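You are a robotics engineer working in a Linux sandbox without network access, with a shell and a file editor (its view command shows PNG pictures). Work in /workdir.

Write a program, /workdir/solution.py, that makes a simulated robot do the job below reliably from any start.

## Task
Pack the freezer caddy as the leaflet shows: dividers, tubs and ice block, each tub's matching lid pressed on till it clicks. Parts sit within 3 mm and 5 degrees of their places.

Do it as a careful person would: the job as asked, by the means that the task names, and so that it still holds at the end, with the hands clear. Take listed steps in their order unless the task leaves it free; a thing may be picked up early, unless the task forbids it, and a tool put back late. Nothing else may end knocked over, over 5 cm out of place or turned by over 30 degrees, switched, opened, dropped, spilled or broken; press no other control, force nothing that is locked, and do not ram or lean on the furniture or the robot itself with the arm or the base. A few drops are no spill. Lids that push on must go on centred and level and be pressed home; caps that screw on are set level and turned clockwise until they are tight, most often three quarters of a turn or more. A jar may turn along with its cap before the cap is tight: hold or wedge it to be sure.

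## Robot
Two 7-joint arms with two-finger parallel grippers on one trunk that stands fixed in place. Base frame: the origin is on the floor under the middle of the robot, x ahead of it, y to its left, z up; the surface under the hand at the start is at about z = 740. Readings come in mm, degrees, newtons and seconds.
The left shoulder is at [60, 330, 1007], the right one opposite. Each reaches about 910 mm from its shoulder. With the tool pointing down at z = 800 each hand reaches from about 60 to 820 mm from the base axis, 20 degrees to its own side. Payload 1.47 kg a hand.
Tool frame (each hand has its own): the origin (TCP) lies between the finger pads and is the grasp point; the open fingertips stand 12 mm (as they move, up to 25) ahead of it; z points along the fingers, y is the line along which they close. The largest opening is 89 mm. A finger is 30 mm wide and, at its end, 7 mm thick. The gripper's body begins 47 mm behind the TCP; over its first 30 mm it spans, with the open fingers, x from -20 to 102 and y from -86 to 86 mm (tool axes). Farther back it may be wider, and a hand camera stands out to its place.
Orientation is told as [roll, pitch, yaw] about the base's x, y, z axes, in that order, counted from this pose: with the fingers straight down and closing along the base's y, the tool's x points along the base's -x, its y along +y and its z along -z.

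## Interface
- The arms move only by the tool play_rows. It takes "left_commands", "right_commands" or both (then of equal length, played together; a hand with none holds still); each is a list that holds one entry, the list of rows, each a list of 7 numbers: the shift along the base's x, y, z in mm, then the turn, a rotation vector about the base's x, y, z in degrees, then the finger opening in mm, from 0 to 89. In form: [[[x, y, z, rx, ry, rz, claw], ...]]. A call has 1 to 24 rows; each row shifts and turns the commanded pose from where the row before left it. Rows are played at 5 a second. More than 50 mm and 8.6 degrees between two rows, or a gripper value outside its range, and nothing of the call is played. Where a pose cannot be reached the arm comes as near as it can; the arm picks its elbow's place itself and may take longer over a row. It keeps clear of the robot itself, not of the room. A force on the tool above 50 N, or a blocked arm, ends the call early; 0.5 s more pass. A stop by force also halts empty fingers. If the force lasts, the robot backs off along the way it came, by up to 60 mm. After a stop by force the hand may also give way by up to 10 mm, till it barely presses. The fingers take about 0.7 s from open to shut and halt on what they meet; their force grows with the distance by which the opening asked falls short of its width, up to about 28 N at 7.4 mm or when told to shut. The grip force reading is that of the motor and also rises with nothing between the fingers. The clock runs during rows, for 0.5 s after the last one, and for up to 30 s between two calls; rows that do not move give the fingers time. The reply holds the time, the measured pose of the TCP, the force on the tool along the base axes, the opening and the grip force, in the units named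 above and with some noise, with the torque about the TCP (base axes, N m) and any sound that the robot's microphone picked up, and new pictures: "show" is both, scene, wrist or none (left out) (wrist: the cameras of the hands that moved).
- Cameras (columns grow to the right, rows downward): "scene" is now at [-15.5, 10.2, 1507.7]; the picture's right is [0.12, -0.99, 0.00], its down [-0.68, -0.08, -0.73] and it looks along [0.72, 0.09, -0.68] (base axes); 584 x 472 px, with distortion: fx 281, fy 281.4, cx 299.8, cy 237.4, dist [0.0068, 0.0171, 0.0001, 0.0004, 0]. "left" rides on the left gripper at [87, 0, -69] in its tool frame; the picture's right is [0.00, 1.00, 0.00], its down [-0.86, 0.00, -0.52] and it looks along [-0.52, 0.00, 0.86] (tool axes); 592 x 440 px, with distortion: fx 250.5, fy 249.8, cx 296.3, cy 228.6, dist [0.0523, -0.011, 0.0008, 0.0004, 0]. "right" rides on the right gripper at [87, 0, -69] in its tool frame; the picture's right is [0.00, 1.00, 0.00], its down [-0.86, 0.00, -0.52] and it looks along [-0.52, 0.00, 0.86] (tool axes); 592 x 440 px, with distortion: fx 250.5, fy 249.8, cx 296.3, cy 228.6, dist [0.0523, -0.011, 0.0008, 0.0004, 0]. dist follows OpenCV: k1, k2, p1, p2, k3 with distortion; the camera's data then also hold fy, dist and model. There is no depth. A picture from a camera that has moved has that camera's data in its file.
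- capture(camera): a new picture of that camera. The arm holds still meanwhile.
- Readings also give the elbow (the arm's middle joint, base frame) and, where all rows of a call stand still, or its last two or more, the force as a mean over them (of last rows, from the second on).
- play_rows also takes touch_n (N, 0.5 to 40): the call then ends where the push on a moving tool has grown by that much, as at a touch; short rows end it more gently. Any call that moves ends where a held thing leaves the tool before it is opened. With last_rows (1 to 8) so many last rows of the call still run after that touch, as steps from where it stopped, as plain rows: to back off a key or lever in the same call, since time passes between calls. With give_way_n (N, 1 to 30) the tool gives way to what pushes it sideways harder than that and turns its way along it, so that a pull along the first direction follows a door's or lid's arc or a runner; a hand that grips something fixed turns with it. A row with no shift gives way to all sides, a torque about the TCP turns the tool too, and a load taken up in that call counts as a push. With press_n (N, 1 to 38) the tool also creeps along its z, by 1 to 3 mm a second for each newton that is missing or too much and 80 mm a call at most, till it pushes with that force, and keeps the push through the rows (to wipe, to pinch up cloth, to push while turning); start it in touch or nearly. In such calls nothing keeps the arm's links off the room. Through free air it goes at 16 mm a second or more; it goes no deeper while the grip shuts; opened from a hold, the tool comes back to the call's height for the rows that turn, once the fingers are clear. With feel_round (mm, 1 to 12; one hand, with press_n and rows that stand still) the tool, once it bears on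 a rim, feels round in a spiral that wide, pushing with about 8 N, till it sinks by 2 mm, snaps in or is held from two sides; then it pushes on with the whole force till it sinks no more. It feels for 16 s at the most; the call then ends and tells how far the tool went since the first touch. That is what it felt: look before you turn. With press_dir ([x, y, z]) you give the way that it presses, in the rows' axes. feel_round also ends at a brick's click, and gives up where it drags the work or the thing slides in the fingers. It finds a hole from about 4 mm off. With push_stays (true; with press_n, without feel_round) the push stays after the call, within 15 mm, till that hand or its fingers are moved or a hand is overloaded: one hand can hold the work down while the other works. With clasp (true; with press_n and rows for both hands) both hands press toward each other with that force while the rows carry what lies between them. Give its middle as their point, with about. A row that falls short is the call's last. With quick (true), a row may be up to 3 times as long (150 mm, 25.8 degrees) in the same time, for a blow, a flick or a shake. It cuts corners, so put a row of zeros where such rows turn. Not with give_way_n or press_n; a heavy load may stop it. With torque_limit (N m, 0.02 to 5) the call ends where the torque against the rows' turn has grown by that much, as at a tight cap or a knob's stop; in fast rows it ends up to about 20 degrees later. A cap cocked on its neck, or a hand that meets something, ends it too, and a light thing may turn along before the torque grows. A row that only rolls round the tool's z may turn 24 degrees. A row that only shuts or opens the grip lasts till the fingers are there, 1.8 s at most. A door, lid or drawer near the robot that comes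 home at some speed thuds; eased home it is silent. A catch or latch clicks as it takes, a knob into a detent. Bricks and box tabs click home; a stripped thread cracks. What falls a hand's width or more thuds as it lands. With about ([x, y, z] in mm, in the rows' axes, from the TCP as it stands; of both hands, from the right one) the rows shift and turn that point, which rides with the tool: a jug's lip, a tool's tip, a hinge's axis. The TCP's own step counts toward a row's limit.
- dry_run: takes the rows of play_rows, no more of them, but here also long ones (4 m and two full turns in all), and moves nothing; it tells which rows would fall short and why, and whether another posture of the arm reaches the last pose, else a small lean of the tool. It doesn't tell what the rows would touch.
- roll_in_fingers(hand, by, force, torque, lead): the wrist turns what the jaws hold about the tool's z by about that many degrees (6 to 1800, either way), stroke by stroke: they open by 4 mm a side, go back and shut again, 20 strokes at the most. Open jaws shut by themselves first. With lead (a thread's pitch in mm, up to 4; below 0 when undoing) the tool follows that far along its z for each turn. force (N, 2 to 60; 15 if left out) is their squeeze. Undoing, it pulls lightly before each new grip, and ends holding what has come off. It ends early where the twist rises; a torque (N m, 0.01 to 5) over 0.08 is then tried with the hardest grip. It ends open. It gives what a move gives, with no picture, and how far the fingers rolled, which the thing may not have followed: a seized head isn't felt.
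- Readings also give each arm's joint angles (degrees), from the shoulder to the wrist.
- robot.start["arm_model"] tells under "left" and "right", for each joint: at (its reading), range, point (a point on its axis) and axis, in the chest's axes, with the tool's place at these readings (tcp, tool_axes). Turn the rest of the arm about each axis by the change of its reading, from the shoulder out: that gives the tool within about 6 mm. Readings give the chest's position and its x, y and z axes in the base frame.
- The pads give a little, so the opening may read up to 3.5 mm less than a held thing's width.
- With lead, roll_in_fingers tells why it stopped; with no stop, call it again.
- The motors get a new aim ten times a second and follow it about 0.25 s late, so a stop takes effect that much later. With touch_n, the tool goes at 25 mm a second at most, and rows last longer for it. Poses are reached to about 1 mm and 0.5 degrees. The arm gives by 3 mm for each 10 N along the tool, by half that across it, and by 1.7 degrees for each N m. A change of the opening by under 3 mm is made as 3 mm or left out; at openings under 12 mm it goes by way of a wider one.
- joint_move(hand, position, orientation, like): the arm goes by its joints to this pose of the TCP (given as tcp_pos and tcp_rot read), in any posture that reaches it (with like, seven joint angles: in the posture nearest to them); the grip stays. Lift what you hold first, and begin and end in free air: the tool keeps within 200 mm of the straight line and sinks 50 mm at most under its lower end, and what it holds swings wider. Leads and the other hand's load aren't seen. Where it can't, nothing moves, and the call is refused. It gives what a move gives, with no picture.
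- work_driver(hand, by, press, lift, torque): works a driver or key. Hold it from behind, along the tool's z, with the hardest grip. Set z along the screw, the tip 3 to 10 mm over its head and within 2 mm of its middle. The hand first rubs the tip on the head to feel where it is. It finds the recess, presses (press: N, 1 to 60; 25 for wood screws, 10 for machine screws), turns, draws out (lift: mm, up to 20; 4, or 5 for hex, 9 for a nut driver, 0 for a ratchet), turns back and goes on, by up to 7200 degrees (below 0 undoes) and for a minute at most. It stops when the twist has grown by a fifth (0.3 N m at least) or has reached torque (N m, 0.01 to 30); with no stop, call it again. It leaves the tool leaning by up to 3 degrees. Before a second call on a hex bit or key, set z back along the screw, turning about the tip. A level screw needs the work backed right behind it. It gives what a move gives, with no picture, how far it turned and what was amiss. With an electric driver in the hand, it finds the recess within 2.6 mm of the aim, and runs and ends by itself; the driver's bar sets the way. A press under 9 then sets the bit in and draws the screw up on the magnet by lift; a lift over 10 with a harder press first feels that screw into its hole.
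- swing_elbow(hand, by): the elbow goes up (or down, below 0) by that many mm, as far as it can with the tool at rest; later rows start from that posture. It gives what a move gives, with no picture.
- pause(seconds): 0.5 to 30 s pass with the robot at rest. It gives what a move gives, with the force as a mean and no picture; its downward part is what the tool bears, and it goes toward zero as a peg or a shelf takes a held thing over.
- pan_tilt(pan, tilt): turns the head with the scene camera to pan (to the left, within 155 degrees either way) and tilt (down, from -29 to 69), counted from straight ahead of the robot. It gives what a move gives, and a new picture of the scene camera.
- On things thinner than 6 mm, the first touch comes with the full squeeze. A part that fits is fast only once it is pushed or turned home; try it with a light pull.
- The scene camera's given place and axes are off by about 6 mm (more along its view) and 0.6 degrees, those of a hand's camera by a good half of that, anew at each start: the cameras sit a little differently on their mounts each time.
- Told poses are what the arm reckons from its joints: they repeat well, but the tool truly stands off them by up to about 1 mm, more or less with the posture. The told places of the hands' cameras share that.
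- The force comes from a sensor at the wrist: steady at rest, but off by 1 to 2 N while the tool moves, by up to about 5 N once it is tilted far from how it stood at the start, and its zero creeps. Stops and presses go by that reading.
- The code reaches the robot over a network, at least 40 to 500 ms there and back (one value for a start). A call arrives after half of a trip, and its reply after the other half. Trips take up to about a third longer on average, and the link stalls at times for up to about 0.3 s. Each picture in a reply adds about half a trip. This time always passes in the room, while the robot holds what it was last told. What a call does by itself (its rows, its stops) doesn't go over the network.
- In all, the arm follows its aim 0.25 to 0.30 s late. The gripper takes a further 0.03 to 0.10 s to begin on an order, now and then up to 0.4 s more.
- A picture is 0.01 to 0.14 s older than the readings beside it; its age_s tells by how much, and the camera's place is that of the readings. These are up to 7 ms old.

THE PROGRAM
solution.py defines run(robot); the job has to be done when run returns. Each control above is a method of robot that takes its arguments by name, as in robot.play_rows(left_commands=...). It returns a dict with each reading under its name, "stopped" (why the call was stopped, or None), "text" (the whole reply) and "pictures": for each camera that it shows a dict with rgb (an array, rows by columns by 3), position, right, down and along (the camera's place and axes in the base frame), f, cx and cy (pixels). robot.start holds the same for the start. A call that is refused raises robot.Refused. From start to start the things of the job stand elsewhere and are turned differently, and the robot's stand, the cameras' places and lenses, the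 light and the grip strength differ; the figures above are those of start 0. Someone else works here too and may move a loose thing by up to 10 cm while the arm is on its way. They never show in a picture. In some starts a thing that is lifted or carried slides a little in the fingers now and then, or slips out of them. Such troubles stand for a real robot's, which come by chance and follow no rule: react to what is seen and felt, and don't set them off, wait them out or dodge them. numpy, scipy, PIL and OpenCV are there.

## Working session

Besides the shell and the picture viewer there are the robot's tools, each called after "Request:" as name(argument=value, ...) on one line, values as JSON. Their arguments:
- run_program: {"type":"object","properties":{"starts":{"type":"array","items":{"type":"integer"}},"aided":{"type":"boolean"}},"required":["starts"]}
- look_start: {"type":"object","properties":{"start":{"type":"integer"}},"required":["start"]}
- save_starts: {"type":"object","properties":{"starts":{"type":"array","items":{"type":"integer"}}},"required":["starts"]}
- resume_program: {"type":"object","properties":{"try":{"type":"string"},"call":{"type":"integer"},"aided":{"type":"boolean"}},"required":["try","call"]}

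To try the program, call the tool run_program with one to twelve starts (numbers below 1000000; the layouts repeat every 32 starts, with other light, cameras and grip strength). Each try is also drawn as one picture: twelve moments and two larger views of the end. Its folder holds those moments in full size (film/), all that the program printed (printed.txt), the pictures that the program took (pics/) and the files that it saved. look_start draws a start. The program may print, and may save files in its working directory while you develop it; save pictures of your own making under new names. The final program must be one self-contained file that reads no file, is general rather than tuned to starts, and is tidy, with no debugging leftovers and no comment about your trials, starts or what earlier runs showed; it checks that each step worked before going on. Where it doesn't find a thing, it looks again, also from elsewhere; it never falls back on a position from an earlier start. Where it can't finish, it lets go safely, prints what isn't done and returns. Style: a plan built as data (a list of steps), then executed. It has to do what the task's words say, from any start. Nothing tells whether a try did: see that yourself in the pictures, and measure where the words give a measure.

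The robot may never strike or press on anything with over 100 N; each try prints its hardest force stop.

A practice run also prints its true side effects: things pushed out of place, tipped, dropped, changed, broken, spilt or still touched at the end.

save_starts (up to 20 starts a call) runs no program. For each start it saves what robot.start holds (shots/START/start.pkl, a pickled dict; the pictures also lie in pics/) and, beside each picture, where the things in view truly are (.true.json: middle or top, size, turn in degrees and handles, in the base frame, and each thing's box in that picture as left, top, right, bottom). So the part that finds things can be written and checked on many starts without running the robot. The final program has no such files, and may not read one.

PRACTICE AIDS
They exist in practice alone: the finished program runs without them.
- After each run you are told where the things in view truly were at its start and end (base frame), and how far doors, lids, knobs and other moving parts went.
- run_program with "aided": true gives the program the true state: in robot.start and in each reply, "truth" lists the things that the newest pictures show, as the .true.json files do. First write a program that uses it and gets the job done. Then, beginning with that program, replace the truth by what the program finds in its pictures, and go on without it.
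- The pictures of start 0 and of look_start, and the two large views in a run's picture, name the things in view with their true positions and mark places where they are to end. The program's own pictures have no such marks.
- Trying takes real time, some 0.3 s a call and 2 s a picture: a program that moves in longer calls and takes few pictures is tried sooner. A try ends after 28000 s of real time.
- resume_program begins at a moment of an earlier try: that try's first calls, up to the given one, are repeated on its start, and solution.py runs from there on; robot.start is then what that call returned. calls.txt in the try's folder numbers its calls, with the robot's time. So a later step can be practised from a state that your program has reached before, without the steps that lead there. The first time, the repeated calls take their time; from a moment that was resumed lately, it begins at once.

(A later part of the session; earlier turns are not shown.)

```bash
cd /workdir && cat src/c_things.py src/d_arm.py
```

```text
# ---------------------------------------------------------------- things

@dataclass(eq=False)
class Kind:
    """A sort of thing. Its origin is the middle of its foot, and its length lies along x."""
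    name: str
    size: tuple
    corner: float = 0.0         # the radius of its corners, seen from above
    period: float = 180.0       # the turn after which it looks the same; 0 if it is round
    wall: float = 0.0           # the thickness of its wall, if it is open above
    colour: str = "white"
    levels: tuple = ()          # heights at which its colour fills its outline
    shape: tuple = ()

    def distance(self, points):
        """How far points in its frame lie outside it, seen from above."""
        q = np.abs(points[..., :2]) - np.array(self.size[:2]) / 2 + self.corner
        outside = np.linalg.norm(np.maximum(q, 0), axis=-1) + np.minimum(q.max(-1), 0) - self.corner
        return np.maximum(outside, -outside - self.wall) if self.wall else outside

    def hull(self):
        length, width, height = self.size
        if self.period:
            return corners((-length / 2, length / 2), (-width / 2, width / 2), (0, height))
        return np.r_[circle(length / 2), circle(length / 2, height)]


@dataclass(eq=False)
class Thing:
    kind: Kind
    pose: Pose

    def hull(self):
        return self.pose.world(self.kind.hull())

    def distance(self, points):
        """How far points lie beside or above it."""
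        local = self.pose.local(points)
        return np.maximum(self.kind.distance(local), local[..., 2] - self.kind.size[2])


def divider(name, length, notches=()):
    """A plate on edge. Its ends and the dark notches in its top edge tell where it lies lengthwise."""
    ends = [(-length / 2, -1), (length / 2, 1)] + [(x - 3.5 * side, side) for x in notches for side in (-1, 1)]
    marks = [((x, y, 36), Y, side * X, 0 * Z) for x, side in ends for y in (-0.9, -0.3, 0.3, 0.9)]
    return Kind(name, (length, 4, 36), colour="teal", levels=(13, 23, 33),
                shape=(box_edges((length, 4, 36), 0.5, "teal", 4, 5),
                       Edges(*np.array(marks).transpose(1, 0, 2), 0, "teal")))


def rim_edges():
    """Both edges of the caddy's rim, which is brighter than what lies beside it."""
    outer, inner = (box_edges((288 - less, 148 - less, 36), 0, "white", 4, 5, top_only=True) for less in (0, 8))
    outer.top = inner.top = np.zeros(3)
    inner.side = -inner.side
    return outer, inner


def food_edges(colour):
    """The food in a tub shows its colour where it is seen through the tub's mouth."""
    (r0, z0), (r1, z1) = (25.8, 44.5), (26.4, 56.0)
    return ring_edges(r0, [(z0, 0)], 0, colour, (r1, z1)), ring_edges(r1, [(z1, 0)], 0, colour, (r0, z0))


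FOODS = {"tomato": "red", "broth": "yellow", "spinach": "green"}
TUBS = {food: Kind(f"{food} tub", (54, 54, 56), 27, 0, colour=colour, levels=(44.5,), shape=food_edges(colour))
        for food, colour in FOODS.items()}
LIDS = {food: Kind(f"{colour} lid", (60, 60, 12), 30, 0, colour=colour, levels=(12,),
                   shape=(ring_edges(29.5, [(12, 1), (0, -1)], 1.5, colour),)) for food, colour in FOODS.items()}
LONG, SHORT = divider("long divider", 279, (-70, 0, 70)), divider("short divider", 139)
CLOSED = {food: Kind(f"closed {food} tub", (60, 60, 60), 30, 0, colour=colour, levels=(60,),
                     shape=(ring_edges(29.5, [(60, 1), (48, -1)], 1.5, colour),)) for food, colour in FOODS.items()}
ICE = Kind("ice block", (56, 56, 65), 7, 90, colour="blue", levels=(54,),
           shape=(box_edges((56, 56, 56), 7, "blue", 3, 9, top_only=True), box_edges((56, 56, 56), 7, "blue", 6, 9)))
CADDY = Kind("caddy", (288, 148, 36), wall=4, shape=rim_edges())
PARTS = [LONG, SHORT, ICE, *TUBS.values(), *LIDS.values()]


def refit(views, thing, within, hiding=()):
    """Fits a thing that stands level within so many mm of where it is thought to be."""
    kind = thing.kind
    freedom = (within, within, 1, 0, 0, 100 * within / kind.size[0] if kind.period else 0)
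    return fit_outline(views, kind.shape, thing.pose, freedom, (1.5 * within, 3, 1.5), hiding)


def laid_out(views, images, heights):
    """A grid over the table, and on it each view's image: its least over the heights, masked where unseen."""
    grid, layers = Grid((600, np.mean([view.camera.p[1] for view in views])), (340, 520), 2.0), []
    for view, image in zip(views, images):
        layer, seen = zip(*[grid.lay(view, image, z) for z in heights])
        layers.append(np.ma.array(np.min(layer, 0), mask=~np.all(seen, 0)))
    return grid, np.ma.stack(layers)


def blobs(grid, mask, z):
    """The pose, length and width of each patch of the mask."""
    for contour in cv2.findContours(np.uint8(mask), cv2.RETR_EXTERNAL, cv2.CHAIN_APPROX_NONE)[0]:
        middle, sides, yaw = cv2.minAreaRect(contour)
        yield (upright(grid.point(*middle, z), yaw + 90 * (sides[1] > sides[0])),
               grid.step * (np.sort(sides)[::-1] + 1))


def find_caddy(views, hiding=()):
    """Searches the table for the bright line of the caddy's rim."""
    grid, layers = laid_out(views, [view.bright_lines() for view in views], [TABLE + CADDY.size[2]])
    layer, best = np.float32(layers.mean(0).filled(0)), (0.0, None)
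    offsets = Grid((0, 0), 172, grid.step).xy
    for yaw in np.arange(0, 180, 2.0):
        apart = CADDY.distance(offsets @ turn(Z * yaw)[:2, :2])
        rim, beside = np.clip(0.5 - apart / 2, 0, 1), np.abs(apart - 7) < 2
        score = cv2.filter2D(layer, -1, rim / rim.sum() - beside / beside.sum(), borderType=cv2.BORDER_CONSTANT)
        _, top, _, place = cv2.minMaxLoc(score)
        if top > best[0]:
            best = (top, upright(grid.point(*place, TABLE), yaw))
    return best[1] and refit(views, Thing(CADDY, best[1]), 4, hiding)


def find_parts(views):
    """The parts that two views or more agree on, by their colour, size and height; each with how well it fits."""
    found = []
    for kind in PARTS:
        filled = [cv2.morphologyEx(view.coloured(kind.colour), cv2.MORPH_CLOSE, np.ones((5, 5))) for view in views]
        grid, layers = laid_out(views, filled, FLOOR + np.array(kind.levels))
        for guess, size in [blob for layer in (layers.min(0), *layers) for blob in blobs(grid, layer.filled(0) > 0.4, FLOOR)]:
            known = any(thing.kind is kind and thing.distance(guess.p) < 4 for _, thing in found)
            if np.all(np.abs(size - kind.size[:2]) < 14) and not known:
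                fit = refit(views, Thing(kind, guess), 4)
                if fit.support > 0.7 and fit.witnesses > 1 and abs(fit.pose.p[2] - FLOOR) < 8:
                    found.append((fit.support, Thing(kind, upright([*fit.pose.p[:2], FLOOR], fit.pose.yaw))))
    return found


def find_trays(views):
    """The dark trays, whose rims are in the fingers' way."""
    grid, layers = laid_out(views, [view.channel("white") - np.percentile(view.channel("white"), 75) for view in views],
                            [FLOOR + 5])
    dark = cv2.morphologyEx(np.uint8(layers.mean(0).filled(0) < -48), cv2.MORPH_OPEN, np.ones((3, 3), np.uint8))
    return [Thing(Kind("tray", (*size, 11), 10, wall=9), pose) for pose, size in blobs(grid, dark, TABLE)
            if 200 < size[1] <= size[0] < 350]


# ---------------------------------------------------------------- arms

OPEN = 89.0
WRIST = 247.0                   # behind the TCP
LONGEST_STRETCH = 641.0         # from the shoulder to the wrist, with the elbow a little bent


def swing_and_yaw(R):
    """Splits the tool's axes into a lean from the vertical (a rotation vector) and a yaw that follows it."""
    axis = np.cross(-Z, R[:, 2])
    swing = unit(axis) * np.degrees(np.arctan2(np.linalg.norm(axis), -R[2, 2]))
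    yaw = heading((turn(-swing) @ R @ FINGERS_DOWN)[:, 0])
    return turn(-Z * yaw) @ swing, yaw


class Arm:
    """One arm with its gripper and camera. Keeps track of the commanded pose."""

    def __init__(self, body, side):
        self.body, self.side = body, side
        self.sign = 1 if side == "left" else -1
        model = body.reading["arm_model"][side]
        self.shoulder = np.array(model["point"][0]) + body.reading["chest position"]
        self.aim, self.claw = self.pose, OPEN
        self.mount, self.white = np.zeros(6), np.ones(3)

    def read(self, name):
        return self.body.reading[f"{self.side}_{name}"]

    @property
    def pose(self):
        R = Rotation.from_euler("xyz", self.read("tcp_rot"), degrees=True).as_matrix()
        return Pose(self.read("tcp_pos"), R @ FINGERS_DOWN)

    @property
    def gap(self):
        return self.read("finger_gap")

    @property
    def force(self):
        return np.array(self.read("ft_force"))

    def stretch(self, pose):
        """The least distance from the shoulder at which the wrist can lie for this tool pose."""
        x, y, z = pose.local(self.shoulder)
        return float(np.hypot(np.hypot(x, y) - 76.0, z + WRIST))

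    def twist(self, pose):
        """How far the last joint is from the middle of its range, counted like a yaw."""
        return wrap(heading(pose.local(self.shoulder)) + 180.0)

    def strain(self, pose):
        """0 for an easy pose, 1 at the end of the reach or of the last joint's range, and steeply more beyond."""
        return (max(0.0, (self.stretch(pose) - LONGEST_STRETCH + 25) / 25) ** 3
                + max(0.0, (abs(self.twist(pose)) - 90) / 50) ** 3)

    def within_reach(self, pose):
        """The pose, drawn toward the shoulder as far as need be."""
        inward = unit((self.shoulder - pose.p) * (1, 1, 0))
        return pose.shifted(1.1 * max(0.0, self.stretch(pose) - LONGEST_STRETCH) * inward)

    def path(self, start, twist, goal, step, pivot):
        """Poses from start to goal, with pivot (tool frame) on a straight line and the wrist not wound up."""
        (swing0, yaw0), (swing1, yaw1) = swing_and_yaw(start.R), swing_and_yaw(goal.R)
        a, b = start.world(pivot), goal.world(pivot)
        spin = wrap(yaw1 - yaw0)
        ahead = twist + spin - wrap(heading(goal.p - self.shoulder) - heading(start.p - self.shoulder))
        spin += 360 * round((self.twist(goal) - ahead) / 360) if abs(ahead) > 150 else 0
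        angle = np.hypot(spin, np.linalg.norm(swing1 - swing0))
        length = np.linalg.norm(b - a) + np.radians(angle) * np.linalg.norm(pivot)
        count = int(np.ceil(max(length / step, angle / 8.0, 1e-6)))
        weights = np.r_[0.4, np.ones(count), 0.4] if step > 10 and count > 1 else np.ones(count)
        poses = []
        for t in np.cumsum(weights) / weights.sum():
            R = turn(Z * (yaw0 + t * spin)) @ turn(swing0 + t * (swing1 - swing0)) @ FINGERS_DOWN
            pose = Pose(a + t * (b - a) - R @ pivot, R)
            poses.append(self.within_reach(pose) if abs(spin) > 20 else pose)
        return poses

    def play(self, poses, **options):
        """Plays rows through the poses. Gives the reason for a stop, or None."""
        for first in range(0, len(poses), 24):
            part = poses[first:first + 24]
            rows = [[*(b.p - a.p).tolist(), *turn_vector(b.R @ a.R.T).tolist(), float(self.claw)]
                    for a, b in zip([self.aim] + part, part)]
            reply = self.body.call("play_rows", **{f"{self.side}_commands": [rows]}, **options)
            self.aim = self.pose if reply["stopped"] else part[-1]
            if reply["stopped"]:
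                return reply["stopped"]
        return None

    def move(self, *goals, step=45.0, pivot=np.zeros(3), touch=None):
        """Goes through the goals. With touch, tells whether it stopped on something; else it has to arrive."""
        poses, start = [], self.aim
        twist = self.sign * self.read("joint angles")[6]
        for goal in goals:
            poses += self.path(start, twist, goal, step, pivot)
            start, twist = goal, self.twist(goal)
        stopped = self.play(poses + [start], **({"touch_n": touch} if touch else {}))
        if stopped:
            if touch and "force" in stopped:
                return True
            raise Trouble(f"the {self.side} arm was {stopped}")
        here = self.pose
        shift, angle = here.p - start.p, turn_vector(here.R @ start.R.T)
        if np.linalg.norm(shift) > 6 or np.linalg.norm(angle) > 2.5:
            self.aim = here
            raise Trouble(f"the {self.side} arm fell short by {np.linalg.norm(shift):.0f} mm "
                          f"and {np.linalg.norm(angle):.0f} degrees")
        if not touch:
            self.aim = Pose(start.p + 0.4 * shift, turn(0.4 * angle) @ start.R)
        if not touch and step > 20 and len(poses) > 5:
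            self.raise_elbow()
        return False

    def raise_elbow(self):
        """The elbow creeps sideways as the arm works, toward the wall or the head. This swings it back up."""
        across = unit(np.cross(Z, self.pose.world(-WRIST * Z) - self.shoulder))
        if abs((self.read("elbow") - self.shoulder) @ across) > 90:
            before = self.read("elbow"), self.pose.p #DBG
            reply = self.body.call("swing_elbow", hand=self.side, by=150)
            print("   elbow", self.side, before[0], self.read("elbow"), self.pose.p - before[1], reply["stopped"]) #DBG

    def press(self, force, sink):
        """Pushes down till something clicks, the force is reached or the tool has sunk so far; then eases off.

        The arm's joints give under the push, so each step steers the tool back over the spot.
        """
        start, rest = self.pose, self.force[2]
        for _ in range(16):
            here = self.pose
            if self.body.clicked or self.force[2] - rest > force or start.p[2] - here.p[2] > sink:
                break
            goal = Pose(self.aim.p + (start.p - here.p) * (1, 1, 0) - 2.5 * Z, start.R @ here.R.T @ self.aim.R)
            if self.play([goal]):
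                break
        print("   pressed", _, self.pose.p - start.p, self.force) #DBG
        self.move(Pose([*start.p[:2], self.pose.p[2]], start.R), step=5)

    def set_claw(self, opening):
        self.claw = opening
        self.play([self.aim] * 2)

    def look(self):
        picture = self.body.call("capture", camera=self.side)["pictures"][self.side]
        return View(picture, self.pose, self.gap, self.mount, self.white)

    def calibrate(self):
        """Finds the camera's mount and colour cast from views of the bare table before the robot."""
        stations = [(0, 0, 160, 45, 0), (0, 0, 100, 135, 0), (0, 0, 160, 225, 0), (0, 0, 100, 305, 0),
                    (0, 0, 100, 225, 0), (0, 0, 130, 180, 25), (0, 0, 160, 135, 0), (-30, 0, 130, 110, -22),
                    (0, -30, 100, 45, 0)]
        for x, y in ((390, 200), (340, 110)):
            views = []
            for dx, dy, height, yaw, tilt in stations:
                self.move(Pose((x + dx, self.sign * (y + dy), TABLE + height), tool_axes(self.sign * yaw, tilt)))
                views.append(self.look())
            mount = find_mount(views)
            if mount is not None:
                pixels = np.concatenate([view.rgb[view.free > 0][::20] for view in views])
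                grey = pixels[(np.ptp(pixels, axis=1) < 0.3 * pixels.max(1)) & (pixels.max(1) > 80)]
                self.mount, self.white = mount, np.median(grey / grey.mean(1, keepdims=True), 0)
                return
        raise Trouble(f"the {self.side} camera could not be calibrated")


class Body:
    """The robot, with its newest readings and what it has heard."""

    def __init__(self, robot):
        self.robot, self.reading = robot, dict(robot.start)
        self.clicked = False
        self.left, self.right = Arm(self, "left"), Arm(self, "right")

    def call(self, control, **arguments):
        try:
            reply = getattr(self.robot, control)(**arguments)
        except self.robot.Refused as refusal:
            raise Trouble(f"{control} was refused: {refusal}")
        self.reading.update(reply)
        self.clicked |= any(line.startswith("heard") and ("snap" in line or "click" in line)
                            for line in reply["text"].splitlines())
        return reply

    def other(self, arm):
        return self.right if arm is self.left else self.left
```

```bash
cd /workdir && cat src/e_grips.py src/g_plan.py src/shim.py
```

```text
# ---------------------------------------------------------------- choosing grips

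@dataclass
class Handle:
    """How a kind of thing is held."""
    width: float                # between the pads
    opening: float              # of the fingers as they come and go
    low: float                  # of the fingertips over the thing's foot
    tilts: tuple                # of the tool, about the line along which it closes
    shifts: tuple = (0,)        # of the grip along the thing, toward the wrist
    leans: tuple = (0,)         # of the tool across the thing as it picks, which the thing can follow
    period: float = 0.0         # the turn after which the grip is the same; 0 if the grip is on something round


def handle_of(kind):
    if kind is LONG:
        return Handle(4, 24, 17, (0, 10, 20, 30), (35, 105), (0, -2, 2, -4, 4, -6, 6, -8, 8), 180)
    if kind is SHORT:
        return Handle(4, 24, 16, (0, 10, 20, 30), (24,), (0, -2, 2, -4, 4, -6, 6), 180)
    if kind is ICE:
        return Handle(16, 36, 57.5, (0, 5, 10))
    if kind in TUBS.values():
        return Handle(54, 66, 39, (0, 5, 10, 15, 20))
    return Handle(60, 72, kind.size[2] - 10.5, (0, 5, 10, 15, 20, 25, 30))


def holds(kind):
    """Poses of the tool in the thing's frame, each with its cost."""
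    handle = handle_of(kind)
    for tilt, shift in itertools.product(handle.tilts, handle.shifts):
        R = tool_axes(0, tilt)
        aside = 0.0 if handle.period else min(9.0, 0.45 * tilt)
        tip = np.array([shift - aside, 0, handle.low + 15 * np.sin(np.radians(tilt))])
        cost = ((tilt - 10) / 30) ** 2 if handle.period else tilt / 15
        yield Pose(tip - R[:, 2] * fingertip(handle.width), R), cost + 0.002 * shift


def gripper_points(handle):
    """Points on the fingers, on the way that they close, and on the gripper's body and camera, in the tool frame."""
    tip, half = fingertip(handle.opening), handle.opening / 2
    finger = np.r_[corners(np.linspace(-15, 15, 5), (half + 7,), (tip, tip - 12, tip - 25, tip - 38)),
                   corners((-15, 0, 15), (half + 1, handle.width / 2 + 2), (fingertip(handle.width),)),
                   corners((-9, 0, 9), (half + 12.5,), (tip - 8, tip - 22, tip - 38)),
                   corners((-15, 15), (half + 18,), (tip - 38,)), corners((-15, 15), (half + 44,), (tip - 66,)),
                   corners((-22, 60, 104), (0, 48), (-47, -77))]
    return np.r_[finger, finger * (1, -1, 1)]


def clearance(tool, points, obstacles):
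    near = [thing for thing in obstacles if flat_distance(thing.pose.p, tool.p) < 130 + thing.kind.size[0] / 2]
    return min([thing.distance(tool.world(points)).min() for thing in near], default=np.inf)


def lifted(tool, held=np.zeros((0, 3))):
    """The tool pose, raised till the fingers and the points that they hold are above everything."""
    lowest = tool.world(np.r_[corners((-15, 15), (-20, 20), (25,)), held])[:, 2].min()
    return tool.shifted(Z * max(0.0, CLEAR - lowest))


def viewpoint(tool, point, bearing):
    """The tool pose, shifted level till its camera sees the point so many degrees beyond its axis."""
    ray = tool.R @ turn(Y * (bearing - CAMERA_TILT)) @ Z
    eye = tool.world(CAMERA_IN_TOOL)
    return tool.shifted(point - eye - ray * (point[2] - eye[2]) / ray[2])


@dataclass
class Grip:
    """A way to bring a thing to its place: the tool lies at frame @ hold."""
    arm: Arm
    hold: Pose
    pick: Pose                  # the frame at which it is picked, in the thing's frame
    place: Pose                 # the frame at which it is set down, in the place's frame
    cost: float


def best_frame(arm, kind, hold, pose, frames, obstacles):
    """The cheapest of the frames (each with its own cost) for the hold, at a thing or a place with this pose."""
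    points, best = gripper_points(handle_of(kind)), (np.inf, None)
    for frame, cost in frames:
        tool = pose @ frame @ hold
        cost += 3 * max(arm.strain(tool), arm.strain(tool.shifted(Z * 70))) + abs(arm.twist(tool)) / 300
        if cost < best[0]:
            cost += (max(0.0, 7 - clearance(tool, points, obstacles)) / 3) ** 2
            best = min(best, (cost, frame), key=lambda entry: entry[0])
    return best


def choose_grip(arms, thing, around_thing, place, around_place):
    """The arm, hold and turns that are easiest to reach and keep farthest from the things around."""
    kind, handle = thing.kind, handle_of(thing.kind)
    turns = np.arange(0, 360, handle.period or 5)
    picks = [(Pose(R=turn(Z * yaw) @ turn(X * lean)), (lean / 4) ** 2) for yaw in turns for lean in handle.leans]
    grips = []
    for arm, (hold, cost) in itertools.product(arms, holds(kind)):
        pick_cost, pick = best_frame(arm, kind, hold, thing.pose, picks, around_thing)
        yaws = pick.yaw + np.arange(0, 360, kind.period) if kind.period else turns
        place_cost, set_down = best_frame(arm, kind, hold, place, [(upright((0, 0, 0), yaw), 0.0) for yaw in yaws],
                                          around_place)
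        grips.append(Grip(arm, hold, pick, set_down, cost + pick_cost + place_cost))
    return min(grips, key=lambda grip: grip.cost)


# ---------------------------------------------------------------- the plan

COLUMNS = (-105.0, -35.0, 35.0, 105.0)
BACK, FRONT = 35.0, -35.0


def row(y, *foods):
    """A row of tubs from left to right, and then their lids."""
    return ([Step("stand", TUBS[food], x, y) for x, food in zip(COLUMNS, foods)]
            + [Step("cap", LIDS[food], x, y) for x, food in zip(COLUMNS, foods)])


PLAN = [
    Step("slot", LONG, 0, 0),
    Step("slot", SHORT, -70, 0, 90),
    Step("slot", SHORT, 0, 0, 90),
    Step("slot", SHORT, 70, 0, 90),
    *row(BACK, "tomato", "tomato", "tomato", "broth"),
    *row(FRONT, "spinach", "spinach", "broth"),
    Step("stand", ICE, COLUMNS[3], FRONT),
]


def run(robot):
    packer = Packer(robot, PLAN)
    packer.prepare()
    for step in PLAN:
        if step not in packer.done:
            packer.do(step)
    for arm in packer.arms:
        packer.park(arm)


# ---- development shim (not part of the final program)
import pickle as _pickle, sys as _sys, traceback as _tb, base64 as _b64
_run = run
_LOG = []
_STATES = {}
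_RESUME = None #RESUME
_BASE = _RESUME[0] if _RESUME else 0
_KINDS = {k.name: k for k in PARTS + [CADDY]}
class _Proxy:
    def __init__(s, r):
        s._r = r; s.start = dict(r.start); s.Refused = r.Refused
        if _RESUME: s.start = {**_pickle.loads(_b64.b64decode(_RESUME[1]))['reading'], **s.start}
    def __getattr__(s, n):
        f = getattr(s._r, n)
        def g(**k):
            r = f(**k)
            e = {a: b for a, b in r.items() if a != 'pictures'}
            e['pictures'] = {c: {a: b for a, b in p.items() if a != 'rgb'} for c, p in (r.get('pictures') or {}).items()}
            _LOG.append((n, k, e)); return r
        return g
def _t(t): return t and (t.kind.name, t.kind.size, t.kind.corner, t.kind.wall, t.pose.p, t.pose.R)
def _u(t): return t and Thing(_KINDS.get(t[0]) or Kind(t[0], t[1], t[2], wall=t[3]), Pose(t[4], t[5]))
def _state(p):
    return dict(reading={a: b for a, b in p.body.reading.items() if a not in ('pictures', 'truth')},
                arms=[(a.mount, a.white, a.aim.p, a.aim.R, a.claw) for a in p.arms], caddy=_t(p.caddy), leaflet=_t(p.leaflet),
                loose=[_t(t) for t in p.loose], trays=[_t(t) for t in p.trays], done=[PLAN.index(s) for s in p.done])
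def _restore(p):
    s = _pickle.loads(_b64.b64decode(_RESUME[1]))
    for a, (m, w, ap, aR, c) in zip(p.arms, s['arms']):
        a.mount, a.white, a.claw = m, w, c
        if ap is not None: a.aim = Pose(ap, aR)
    p.caddy, p.leaflet, p.loose, p.trays = _u(s['caddy']), _u(s['leaflet']), [_u(t) for t in s['loose']], [_u(t) for t in s['trays']]
    p.done = [PLAN[i] for i in s['done']]
    if not p.loose: p.survey()
if _RESUME: Packer.prepare = _restore
_do = Packer.do
def _do2(self, step):
    _STATES[_BASE + len(_LOG)] = _state(self); print('STEP', PLAN.index(step), step); return _do(self, step)
Packer.do = _do2
_look = Arm.look
def _look2(self):
    v = _look(self); _LOG[-1][2]['view'] = (self.side, self.mount, self.white); return v
Arm.look = _look2
_print = print
_OUT = []
def print(*a): _OUT.append(' '.join([f'[{_BASE + len(_LOG)}]', *map(str, a)]))
def run(robot):
    np.set_printoptions(precision=2, suppress=True, linewidth=200)
    try: _run(_Proxy(robot))
    except Exception: print(_tb.format_exc()); _print(_tb.format_exc()[-200:])
    finally:
        _pickle.dump([('none', {}, {'pictures': {}})] * _BASE + _LOG, open('log.pkl', 'wb')); _pickle.dump(_STATES, open('states.pkl', 'wb'))
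        open('out.txt', 'w').write('\n'.join(_OUT) + '\n'); _print('\n'.join(l[:130] for l in _OUT if 'Trouble with' in l or 'SLID' in l)[-700:])
```

```bash
cd /workdir && cat src/f_packer.py
```

```text
# ---------------------------------------------------------------- skills

LID_SEAT = 48.0                 # of a closed lid's lower edge over its tub's foot
FOOD_UNDER = {lid: food for food, lid in LIDS.items()}


@dataclass(eq=False)
class Step:
    """One part and its place in the caddy, whose x runs to the right and whose y runs to the back."""
    skill: str
    kind: Kind
    x: float
    y: float
    yaw: float = 0.0

    @property
    def pose(self):
        return upright((self.x, self.y, FLOOR - TABLE + (LID_SEAT if self.skill == "cap" else 0)), self.yaw)

    def __str__(self):
        return f"the {self.kind.name} at {self.x:.0f}, {self.y:.0f} mm from the caddy's middle"


@dataclass
class Load:
    """A thing in a hand."""
    arm: Arm
    kind: Kind
    grasp: Pose                 # the tool's pose in the thing's frame
    origin: Pose                # the tool's pose at which it was gripped

    @property
    def points(self):
        return self.grasp.local(self.kind.hull())

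    @property
    def held(self):
        width = handle_of(self.kind).width
        return width - min(3.5, width / 2) < self.arm.gap < width + 2.5

    def locate(self, view):
        """Corrects the grasp by where the hand's camera sees the thing, which may have slid between the pads."""
        guess = view.tool @ self.grasp.inverse()
        pads = upright(view.tool.world(Z * 15), heading(view.tool.R[:, 1]) - 90)
        level, slid = (fit_outline([view], self.kind.shape, guess, freedom, reaches, axes=pads) for freedom, reaches in (
            ((3, 1.5, 0.5, 0, 0, 1.5), (4, 2, 1.5)), ((5, 1.5, 5, 0, 6, 1.5), (8, 4, 2, 1.5))))
        print("   in hand", level.change, round(level.support, 2), level.count, "slid", slid.change, round(slid.support, 2), slid.doubt[[2, 4]]) #DBG
        if slid and (not level or np.any(np.abs(slid.change[[2, 4]]) > 1.5 + 3 * slid.doubt[[2, 4]])):
            self.grasp = slid.pose.inverse() @ view.tool
            print("   SLID") #DBG
        elif level:
            self.grasp = level.pose.shifted(-Z * level.change[2]).inverse() @ view.tool
        else:
            raise Trouble(f"the {self.kind.name} does not lie in the fingers as it should")


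def leaflet_behind(divider_pose):
    """The leaflet, which leans back behind the rack."""
    foot = Pose((divider_pose.p[0] + 35, divider_pose.p[1], FLOOR), turn(Y * -60) @ turn(Z * 90))
    return Thing(Kind("leaflet", (430, 330, 10)), foot @ Pose((0, -165, -10)))


class Packer:
    """What is known of the table, and the skills that pack the caddy."""

    def __init__(self, robot, plan):
        self.body, self.plan = Body(robot), plan
        self.arms = (self.body.left, self.body.right)
        self.caddy, self.leaflet, self.load = None, None, None
        self.loose, self.trays, self.done = [], [], []

    def park(self, arm):
        home = Pose((370, 380 * arm.sign, 1000), tool_axes(135 * arm.sign))
        if np.linalg.norm(arm.pose.p - home.p) > 10:
            arm.move(lifted(arm.aim).shifted(Z * 20), home)

    def use(self, arm):
        self.park(self.body.other(arm))
        return arm

    def prepare(self):
        for arm in self.arms:
            self.use(arm).calibrate()
        self.survey()

    # Looking

    def survey(self):
        """Looks over the table with both hands' cameras, and from other places while something is missing."""
        found, caddies = [], []
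        for x, aside, z in ((600, 0, 1090), (530, -40, 1060), (660, 30, 1030)):
            self.trays = []
            for arm, line in zip(self.arms, ((480, 340, 180, 20), (-420, -280, -120, 40))):
                self.use(arm).claw = 10
                views = []
                for y in line:
                    arm.move(camera_over(np.array([x, min(y + aside, 480), z], float), 180))
                    views.append(arm.look())
                found += find_parts(views)
                caddies += filter(None, [find_caddy(views)])
                self.trays += find_trays(views)
            if caddies:
                self.note_caddy(max(caddies, key=lambda fit: fit.count * fit.support).pose)
                self.note_parts(found)
                print("survey", self.caddy.pose.p, self.caddy.pose.yaw, len(self.loose), len(self.trays), self.missing(), [(t.kind.name, *np.int32(t.pose.p[:2]).tolist()) for t in self.loose]) #DBG
                if not self.missing():
                    return
        if not caddies:
            raise Trouble("the caddy was not found")

    def note_caddy(self, pose):
        ahead = self.caddy.pose.yaw if self.caddy else -90
        self.caddy = Thing(CADDY, upright([*pose.p[:2], TABLE], ahead + wrap(pose.yaw - ahead, 180)))

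    def note_parts(self, found):
        self.loose = []
        for _, thing in sorted(found, key=lambda entry: -entry[0]):
            if all(other.distance(thing.pose.p) > 6 for other in self.loose + self.packed()):
                self.loose.append(thing)
                if thing.kind is LONG and not self.leaflet:
                    self.leaflet = leaflet_behind(thing.pose)

    def missing(self):
        needed = Counter(step.kind.name for step in self.plan if step not in self.done)
        return list((needed - Counter(thing.kind.name for thing in self.loose)).elements())

    def packed(self):
        return [Thing(step.kind, self.caddy.pose @ step.pose) for step in self.done]

    def obstacles(self, beside):
        """Everything on the table but the part that stands at that pose."""
        parts = [thing for thing in self.loose + self.packed() if flat_distance(thing.pose.p, beside.p) > 10]
        return parts + self.trays + [self.caddy] + [self.leaflet] * bool(self.leaflet)

    def spot(self, thing, view, within):
        """Corrects a thing's pose by a view from close by."""
        fit = refit([view], thing, within)
        print("   spot", fit.change[[0, 1, 2, 5]], round(fit.support, 2), fit.count) #DBG
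        if not fit or flat_distance(fit.pose.p, thing.pose.p) > 1.7 * within:
            raise Trouble(f"the {thing.kind.name} is not where it was")
        thing.pose = upright([*fit.pose.p[:2], thing.pose.p[2]], fit.pose.yaw)

    def spot_caddy(self, arm, view, hiding):
        """Corrects the caddy's pose by a view, or searches for it. Tells whether it has been moved."""
        before = self.caddy.pose.p
        fit = refit([view], self.caddy, 4, hiding + [thing.hull() for thing in self.packed()])
        print("   caddy", fit.change[[0, 1, 2, 5]], round(fit.support, 2), fit.count, fit.doubt[[0, 1, 5]]) #DBG
        if not fit:
            arm.move(arm.within_reach(arm.aim.shifted(Z * 90)))
            fit = find_caddy([view, arm.look()], [thing.hull() for thing in self.packed()])
        if not fit:
            raise Trouble("the caddy is not where it was")
        self.note_caddy(fit.pose)
        return flat_distance(before, fit.pose.p) > 8

    # Picking

    def choose(self, step):
        """The part that is easiest to bring to the step's place, and the grip for it."""
        place = self.caddy.pose @ step.pose
        things = [thing for thing in self.loose if thing.kind is step.kind]
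        things = [thing for thing in things if flat_distance(thing.pose.p, place.p) < 15] or things
        if not things:
            raise Trouble(f"no {step.kind.name} was found")
        options = [(thing, choose_grip(self.arms, thing, self.obstacles(thing.pose), place, self.obstacles(place)))
                   for thing in things]
        return min(options, key=lambda option: option[1].cost)

    def grip(self, thing, grip):
        """Lowers the open fingers round the thing, makes sure that it is still there, and shuts them."""
        arm, kind, handle = grip.arm, thing.kind, handle_of(thing.kind)
        tool = thing.pose @ grip.pick @ grip.hold
        arm.claw = handle.opening
        arm.move(lifted(tool), tool.shifted(Z * (kind.size[2] - handle.low + 6)))
        if arm.move(tool, step=4, touch=5):
            raise Trouble(f"the fingers met something beside the {kind.name}")
        self.spot(thing, arm.look(), 3)
        arm.set_claw(max(0.0, handle.width - 12))
        print("   gripped", arm.gap, arm.read("grasp_force"), arm.force, arm.pose.p - tool.p) #DBG
        hold = grip.hold.shifted(Z * (arm.pose.p[2] - tool.p[2]))
        self.load = Load(arm, kind, grip.place @ hold, arm.pose)
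        if not self.load.held:
            raise Trouble(f"the {kind.name} is not in the fingers")

    def take(self, step):
        """Looks at a part for the step from close by, grips it and lifts it clear. Gives the arm that holds it."""
        thing, grip = self.choose(step)
        arm, kind, flat = self.use(grip.arm), thing.kind, step.skill == "slot"
        tool = thing.pose @ grip.pick @ grip.hold
        print("   take", arm.side, "cost %.1f" % grip.cost, "at", thing.pose.p, "tilt", *swing_and_yaw(tool.R)) #DBG
        top = np.r_[(tool if flat else thing.pose).p[:2], thing.pose.p[2] + kind.levels[-1]]
        arm.claw = OPEN
        arm.move(lifted(arm.aim), viewpoint(lifted(tool), top, -8 if flat else 18))
        self.spot(thing, arm.look(), 6)
        self.grip(thing, grip)
        self.loose.remove(thing)
        arm.move(arm.aim.shifted(Z * 14), step=5)
        arm.move(lifted(arm.aim, self.load.points))
        return arm

    # Placing

    def find_place(self, step):
        """Carries the load near its place, and gives that place as the hand's camera sees it."""
        load, arm = self.load, self.load.arm
        for _ in range(3):
            place = self.caddy.pose @ step.pose
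            above = lifted(place @ load.grasp, load.points)
            station = above.shifted(Z * 50) if step.skill == "slot" else viewpoint(above, np.r_[place.p[:2], FLOOR + 40], 18)
            arm.move(station, pivot=load.points.mean(0))
            view = arm.look()
            load.locate(view)
            hiding = [view.tool.world(load.points)]
            if not self.spot_caddy(arm, view, hiding):
                break
        place = self.caddy.pose @ step.pose
        if step.skill == "cap":
            tub = Thing(TUBS[FOOD_UNDER[step.kind]], place.shifted(-Z * LID_SEAT))
            fit = refit([view], tub, 4, hiding)
            print("   tub", fit.change[:3], round(fit.support, 2), fit.count) #DBG
            if not fit:
                raise Trouble(f"the {tub.kind.name} is not in its place")
            place = Pose([*fit.pose.p[:2], place.p[2]], place.R)
        return place

    def set_down(self, step, hover, touch):
        """Lowers the load into its place from that height and lets go. Gives the place."""
        load, arm = self.load, self.load.arm
        for _ in range(3):
            place = self.find_place(step)
            arm.move(lifted(place @ load.grasp, load.points), (place @ load.grasp).shifted(Z * hover))
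            load.locate(arm.look())
            tool = place @ load.grasp
            arm.move(tool.shifted(Z * (hover - 1)), tool.shifted(-Z * 1.0), step=3, touch=touch)
            print("   lowered", arm.pose.p - tool.p, turn_vector(arm.pose.R @ tool.R.T), arm.force) #DBG
            if arm.pose.p[2] - tool.p[2] < 4.5:
                self.release()
                return place
            arm.move(lifted(arm.aim, load.points), step=12)
        raise Trouble(f"the {step.kind.name} does not go into its place")

    def release(self):
        arm, kind, handle = self.load.arm, self.load.kind, handle_of(self.load.kind)
        self.load = None
        arm.set_claw(handle.opening)
        arm.move(arm.aim.shifted(Z * (kind.size[2] - handle.low + 12)), step=10)

    def press_lid(self, arm, place):
        """Presses on the lid's middle with shut fingers, as upright as the arm reaches."""
        top, yaw = place.p + Z * 12, swing_and_yaw(arm.aim.R)[1]
        tools = [Pose(top, tool_axes(yaw, tilt)) @ Pose((13 * bool(tilt), 0, -fingertip(0))) for tilt in range(0, 35, 5)]
        tool = min(tools, key=lambda tool: arm.strain(tool) + (1 + tool.R[2, 2]) * 20)
        arm.set_claw(0)
        arm.move(tool.shifted(Z * 10))
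        touched = arm.move(tool.shifted(-Z * 4), step=2, touch=4)
        print("   tips", touched, arm.pose.p - tool.p, *swing_and_yaw(tool.R)) #DBG
        if touched and arm.pose.p[2] - tool.p[2] < 5:
            arm.press(38, 6)
        arm.move(arm.aim.shifted(Z * 15), step=8)

    def inspect(self, step, arm):
        """Looks at the part just placed, and once more from higher up if it is not seen. Gives it as it stands."""
        arm.claw = OPEN
        for height, bearing in ((50, 16), (100, 5)):
            place = self.caddy.pose @ step.pose
            station = viewpoint(lifted(Pose(place.p, arm.aim.R)).shifted(Z * height), np.r_[place.p[:2], FLOOR + 40], bearing)
            if step.skill == "slot":
                station = lifted(arm.aim).shifted(Z * height)
                aside = station.R[:, 1]
                station = station.shifted(60 * aside * np.sign(aside @ (arm.shoulder - station.p)))
            arm.move(lifted(arm.aim), arm.within_reach(station))
            view = arm.look()
            self.spot_caddy(arm, view, [Thing(step.kind, place).hull()])
            place = self.caddy.pose @ step.pose
            fit = refit([view], Thing(step.kind, place), 4)
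            print("   OFF", fit.change[[0, 1, 2, 5]], round(fit.support, 2), fit.count) #DBG
            if fit:
                return Thing(step.kind, upright([*fit.pose.p[:2], place.p[2]], fit.pose.yaw))
        raise Trouble(f"the {step.kind.name} is not seen in its place")

    def centre(self, step, arm):
        """Checks where the part stands, and shifts it while it is off its place."""
        for limit in (1.8, 2.0, 2.2, 2.8):
            thing, place = self.inspect(step, arm), self.caddy.pose @ step.pose
            if flat_distance(thing.pose.p, place.p) < limit and abs(wrap(thing.pose.yaw - place.yaw)) < 1.5 * limit:
                return
            around, shift = self.obstacles(place), place @ thing.pose.inverse()
            self.grip(thing, choose_grip([arm], thing, around, place, around))
            tool = arm.pose
            arm.move(tool.shifted(Z * 2), (shift @ tool).shifted(Z * 2), step=1)
            arm.move(shift @ tool, step=1, touch=3)
            self.release()
        raise Trouble(f"the {step.kind.name} does not stay in the middle of its place")

    # The skills that the plan names

    def slot(self, step):
        arm = self.take(step)
        self.set_down(step, 41, 6)
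        self.inspect(step, arm)
        self.done.append(step)

    def stand(self, step):
        arm = self.take(step)
        self.set_down(step, 41, 4)
        self.centre(step, arm)
        self.done.append(step)

    def cap(self, step):
        for _ in range(3):
            arm = self.take(step)
            self.body.clicked = False
            self.press_lid(arm, self.set_down(step, 15, 4))
            if self.body.clicked:
                self.done.append(step)
                return self.centre(Step("stand", CLOSED[FOOD_UNDER[step.kind]], step.x, step.y), arm)
            self.loose.append(self.inspect(step, arm))
        raise Trouble(f"the {step.kind.name} does not click")

    # Carrying out a step

    def let_go(self):
        """Puts back what a hand still holds, and raises both hands clear."""
        if self.load and self.load.held:
            arm, tool = self.load.arm, self.load.origin
            arm.move(lifted(arm.aim, self.load.points), lifted(tool, self.load.points), pivot=self.load.points.mean(0))
            arm.move(tool.shifted(-Z * 1.0), step=4, touch=4)
        if self.load:
            self.release()
        for arm in self.arms:
            if lifted(arm.aim).p[2] > arm.aim.p[2] + 1:
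                arm.move(lifted(arm.aim), step=15)

    def do(self, step):
        """Does a step. After a trouble it looks over the table again and begins the step anew."""
        for _ in range(5):
            try:
                return getattr(self, step.skill)(step)
            except Trouble as trouble:
                print(f"Trouble with {step}: {trouble}")
                self.let_go()
                self.survey()
            if step in self.done:
                return
        raise Trouble(f"{step} did not succeed")
```

```bash
cd /workdir && cat dev.py sub.py s.sh L.py exp4.py exp5.py; ls runs
```

```text
import pickle, glob, json, os, numpy as np, cv2
import prog as P
from prog import *
from tools import save, up
np.set_printoptions(precision=2, suppress=True, linewidth=200)
def log(run): return pickle.load(open(f'/workdir/runs/{run}/log.pkl','rb'))
def views(run, mounts=True, only=None):
    """call number (shim's) -> View"""
    L=log(run); files=sorted([f for f in glob.glob(f'/workdir/runs/{run}/pics/*.png') if not os.path.basename(f).startswith('000')], key=lambda f:int(os.path.basename(f).split('_')[0]))
    caps=[]; acc={}
    for i,(n,k,e) in enumerate(L):
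        acc={**acc,**e}
        if e['pictures']: caps.append((i+1,k,acc))
        acc={a:b for a,b in acc.items() if a!='view'}
    last={}
    for i,k,e in caps:
        if 'view' in e: last[e['view'][0]]=e['view'][1:]
    out={}; files=files[len(files)-len(caps):]
    for (i,k,e),f in zip(caps,files):
        if only is not None and i not in only: continue
        side=k['camera']; assert side in f
        pic=dict(e['pictures'][side]); pic['rgb']=cv2.imread(f)[...,::-1]
        R=Rotation.from_euler("xyz", e[side+"_tcp_rot"], degrees=True).as_matrix()
        v=View(pic,Pose(e[side+'_tcp_pos'],R@FINGERS_DOWN),e[side+'_finger_gap'],*last[side])
        v.n=i; v.side=side; v.truth=e.get('truth'); v.file=f
        out[i]=v
    return out
def show(v,k=2): return up(np.clip(v.rgb,0,255).astype(np.uint8),k)
def dots(im,px,k,col=(255,0,255),r=1):
    for p in np.reshape(px,(-1,2)): cv2.circle(im,tuple(np.int32(np.round(((p+0.5)*k-0.5)*16))),r*16,col,-1,cv2.LINE_AA,4)
def draw(im,v,shape,pose,k,col=(255,0,255)):
    for e in shape:
        pts,_,_=e.outline(pose.local(v.camera.p))
        if len(pts):
            px=v.project(pose.world(pts)); px=px[(np.abs(px)<2000).all(1)]; dots(im,px,k,col)
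def tile(ims,cols):
    h=max(i.shape[0] for i in ims); w=max(i.shape[1] for i in ims)
    rows=(len(ims)+cols-1)//cols; out=np.zeros((rows*h,cols*w,3),np.uint8)
    for n,i in enumerate(ims):
        if i.ndim==2: i=np.dstack([i]*3)
        out[n//cols*h:n//cols*h+i.shape[0],n%cols*w:n%cols*w+i.shape[1]]=i
    return out
def surveys(s):
    V=list(views(f'007_start{s}').values())
    return [v for v in V if v.side=='left'][-3:],[v for v in V if v.side=='right'][-3:]
def sub(f,a,b,n=1):
    s=open(f).read(); assert s.count(a)>=1,(f,a); open(f,'w').write(s.replace(a,b) if n==0 else s.replace(a,b,n))
A,B,C,D,E_,F,G='src/a_geometry.py','src/b_vision.py','src/c_things.py','src/d_arm.py','src/e_grips.py','src/f_packer.py','src/g_plan.py'
#!/bin/bash
# s.sh RUN [from to] : show out.txt
awk -F'[][]' -v a=${2:-0} -v b=${3:-99999} '$2+0>=a && $2+0<=b' runs/$1/out.txt | sed 's/  */ /g; s/\[ /[/g' | cut -c1-${W:-190}
import sys
from dev import *
L=log(sys.argv[1])
for i in range(int(sys.argv[2])-1,min(len(L),int(sys.argv[3]))):
    n,k,e=L[i]
    if n=='capture': print(i+1,'capture',k['camera']); continue
    side='left' if 'left_commands' in k else 'right'
    rows=np.array(k[side+'_commands'][0])
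    print(i+1,f"t={e['time']:.1f}",side[0],len(rows),'rows',rows[:,:6].sum(0).round(0),'claw',rows[-1,6],'touch',k.get('touch_n'),'->',np.array(e[side+'_tcp_pos']),np.array(e[side+'_tcp_rot']).round(0),'F',np.array(e[side+'_ft_force']),'gap',e[side+'_finger_gap'],e[side+'_grasp_force'],(e['stopped'] or '')[:75],[l for l in e['text'].split('\n') if l.startswith('heard')] or '')
def run(robot):
    p = Packer(robot, PLAN); _restore(p)
    for a in p.arms: a.aim = a.pose
    arm = p.body.right; arm.claw = 72
    R = arm.aim.R; c = np.r_[arm.pose.p[:2], 829.5]
    tool = Pose(c, R)
    def rep(n):
        v = arm.look()
        print(n, p.body.snaps, arm.pose.p - tool.p, arm.force, [(t['name'][-3:], t['centre'], t['yaw']) for t in p.body.reading['truth'] if flat_distance(t['centre'], c) < 10])
    rep("start")
    g = Pose((*c[:2], 793 + 1.5 + fingertip(60)), R)
    arm.move(g, step=4, touch=5); arm.set_claw(48); rep("gripped")
    arm.move(g.shifted(Z * 6), step=1); rep("up 6")
    arm.move(g.shifted(Z * 20), step=2); rep("up 20")
    arm.move(g.shifted(-Z * 1), step=2, touch=4); rep("down")
    arm.set_claw(72); arm.move(arm.aim.shifted(Z * 30)); rep("end")
def _do(self, step):
    for n in range(2):
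        try:
            return getattr(self, step.skill)(step)
        except Trouble as trouble:
            print(f"Trouble with {step}: {trouble}")
            self.let_go()
            if "left the tool" in str(trouble):
                arm = self.body.left if "left hand" in str(trouble) else self.body.right
                arm.claw = OPEN
                arm.move(arm.within_reach(camera_over(np.r_[arm.pose.p[:2], 1020], swing_and_yaw(arm.aim.R)[1])))
                arm.look()
                print("FELL", [(t["name"], t["centre"], t["tilt"]) for t in self.body.reading["truth"] if t["name"].split()[-1] == step.kind.name.split()[-1]])
            self.plan = [s for s in self.plan if s in self.done or s.kind is step.kind] if 0 else self.plan
            self.missing = lambda: []
            self.survey()
        if step in self.done:
            return
    print("GAVE UP", step)
    if step.skill == "slot": raise Trouble("end")
Packer.do = _do
003_start0
004_start0
004_start1
005_start0
006_start0
007_start0
007_start13
007_start21
007_start24
007_start5
007_start8
008_start0
009_start0
010_start0
011_start0
012_start0
013_start1
013_start2
013_start3
013_start4
014_start2
015_start2
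016_start2
017_start2
018_start10
018_start11
018_start12
018_start14
018_start15
018_start16
018_start17
018_start18
018_start19
018_start6
018_start7
018_start9
```

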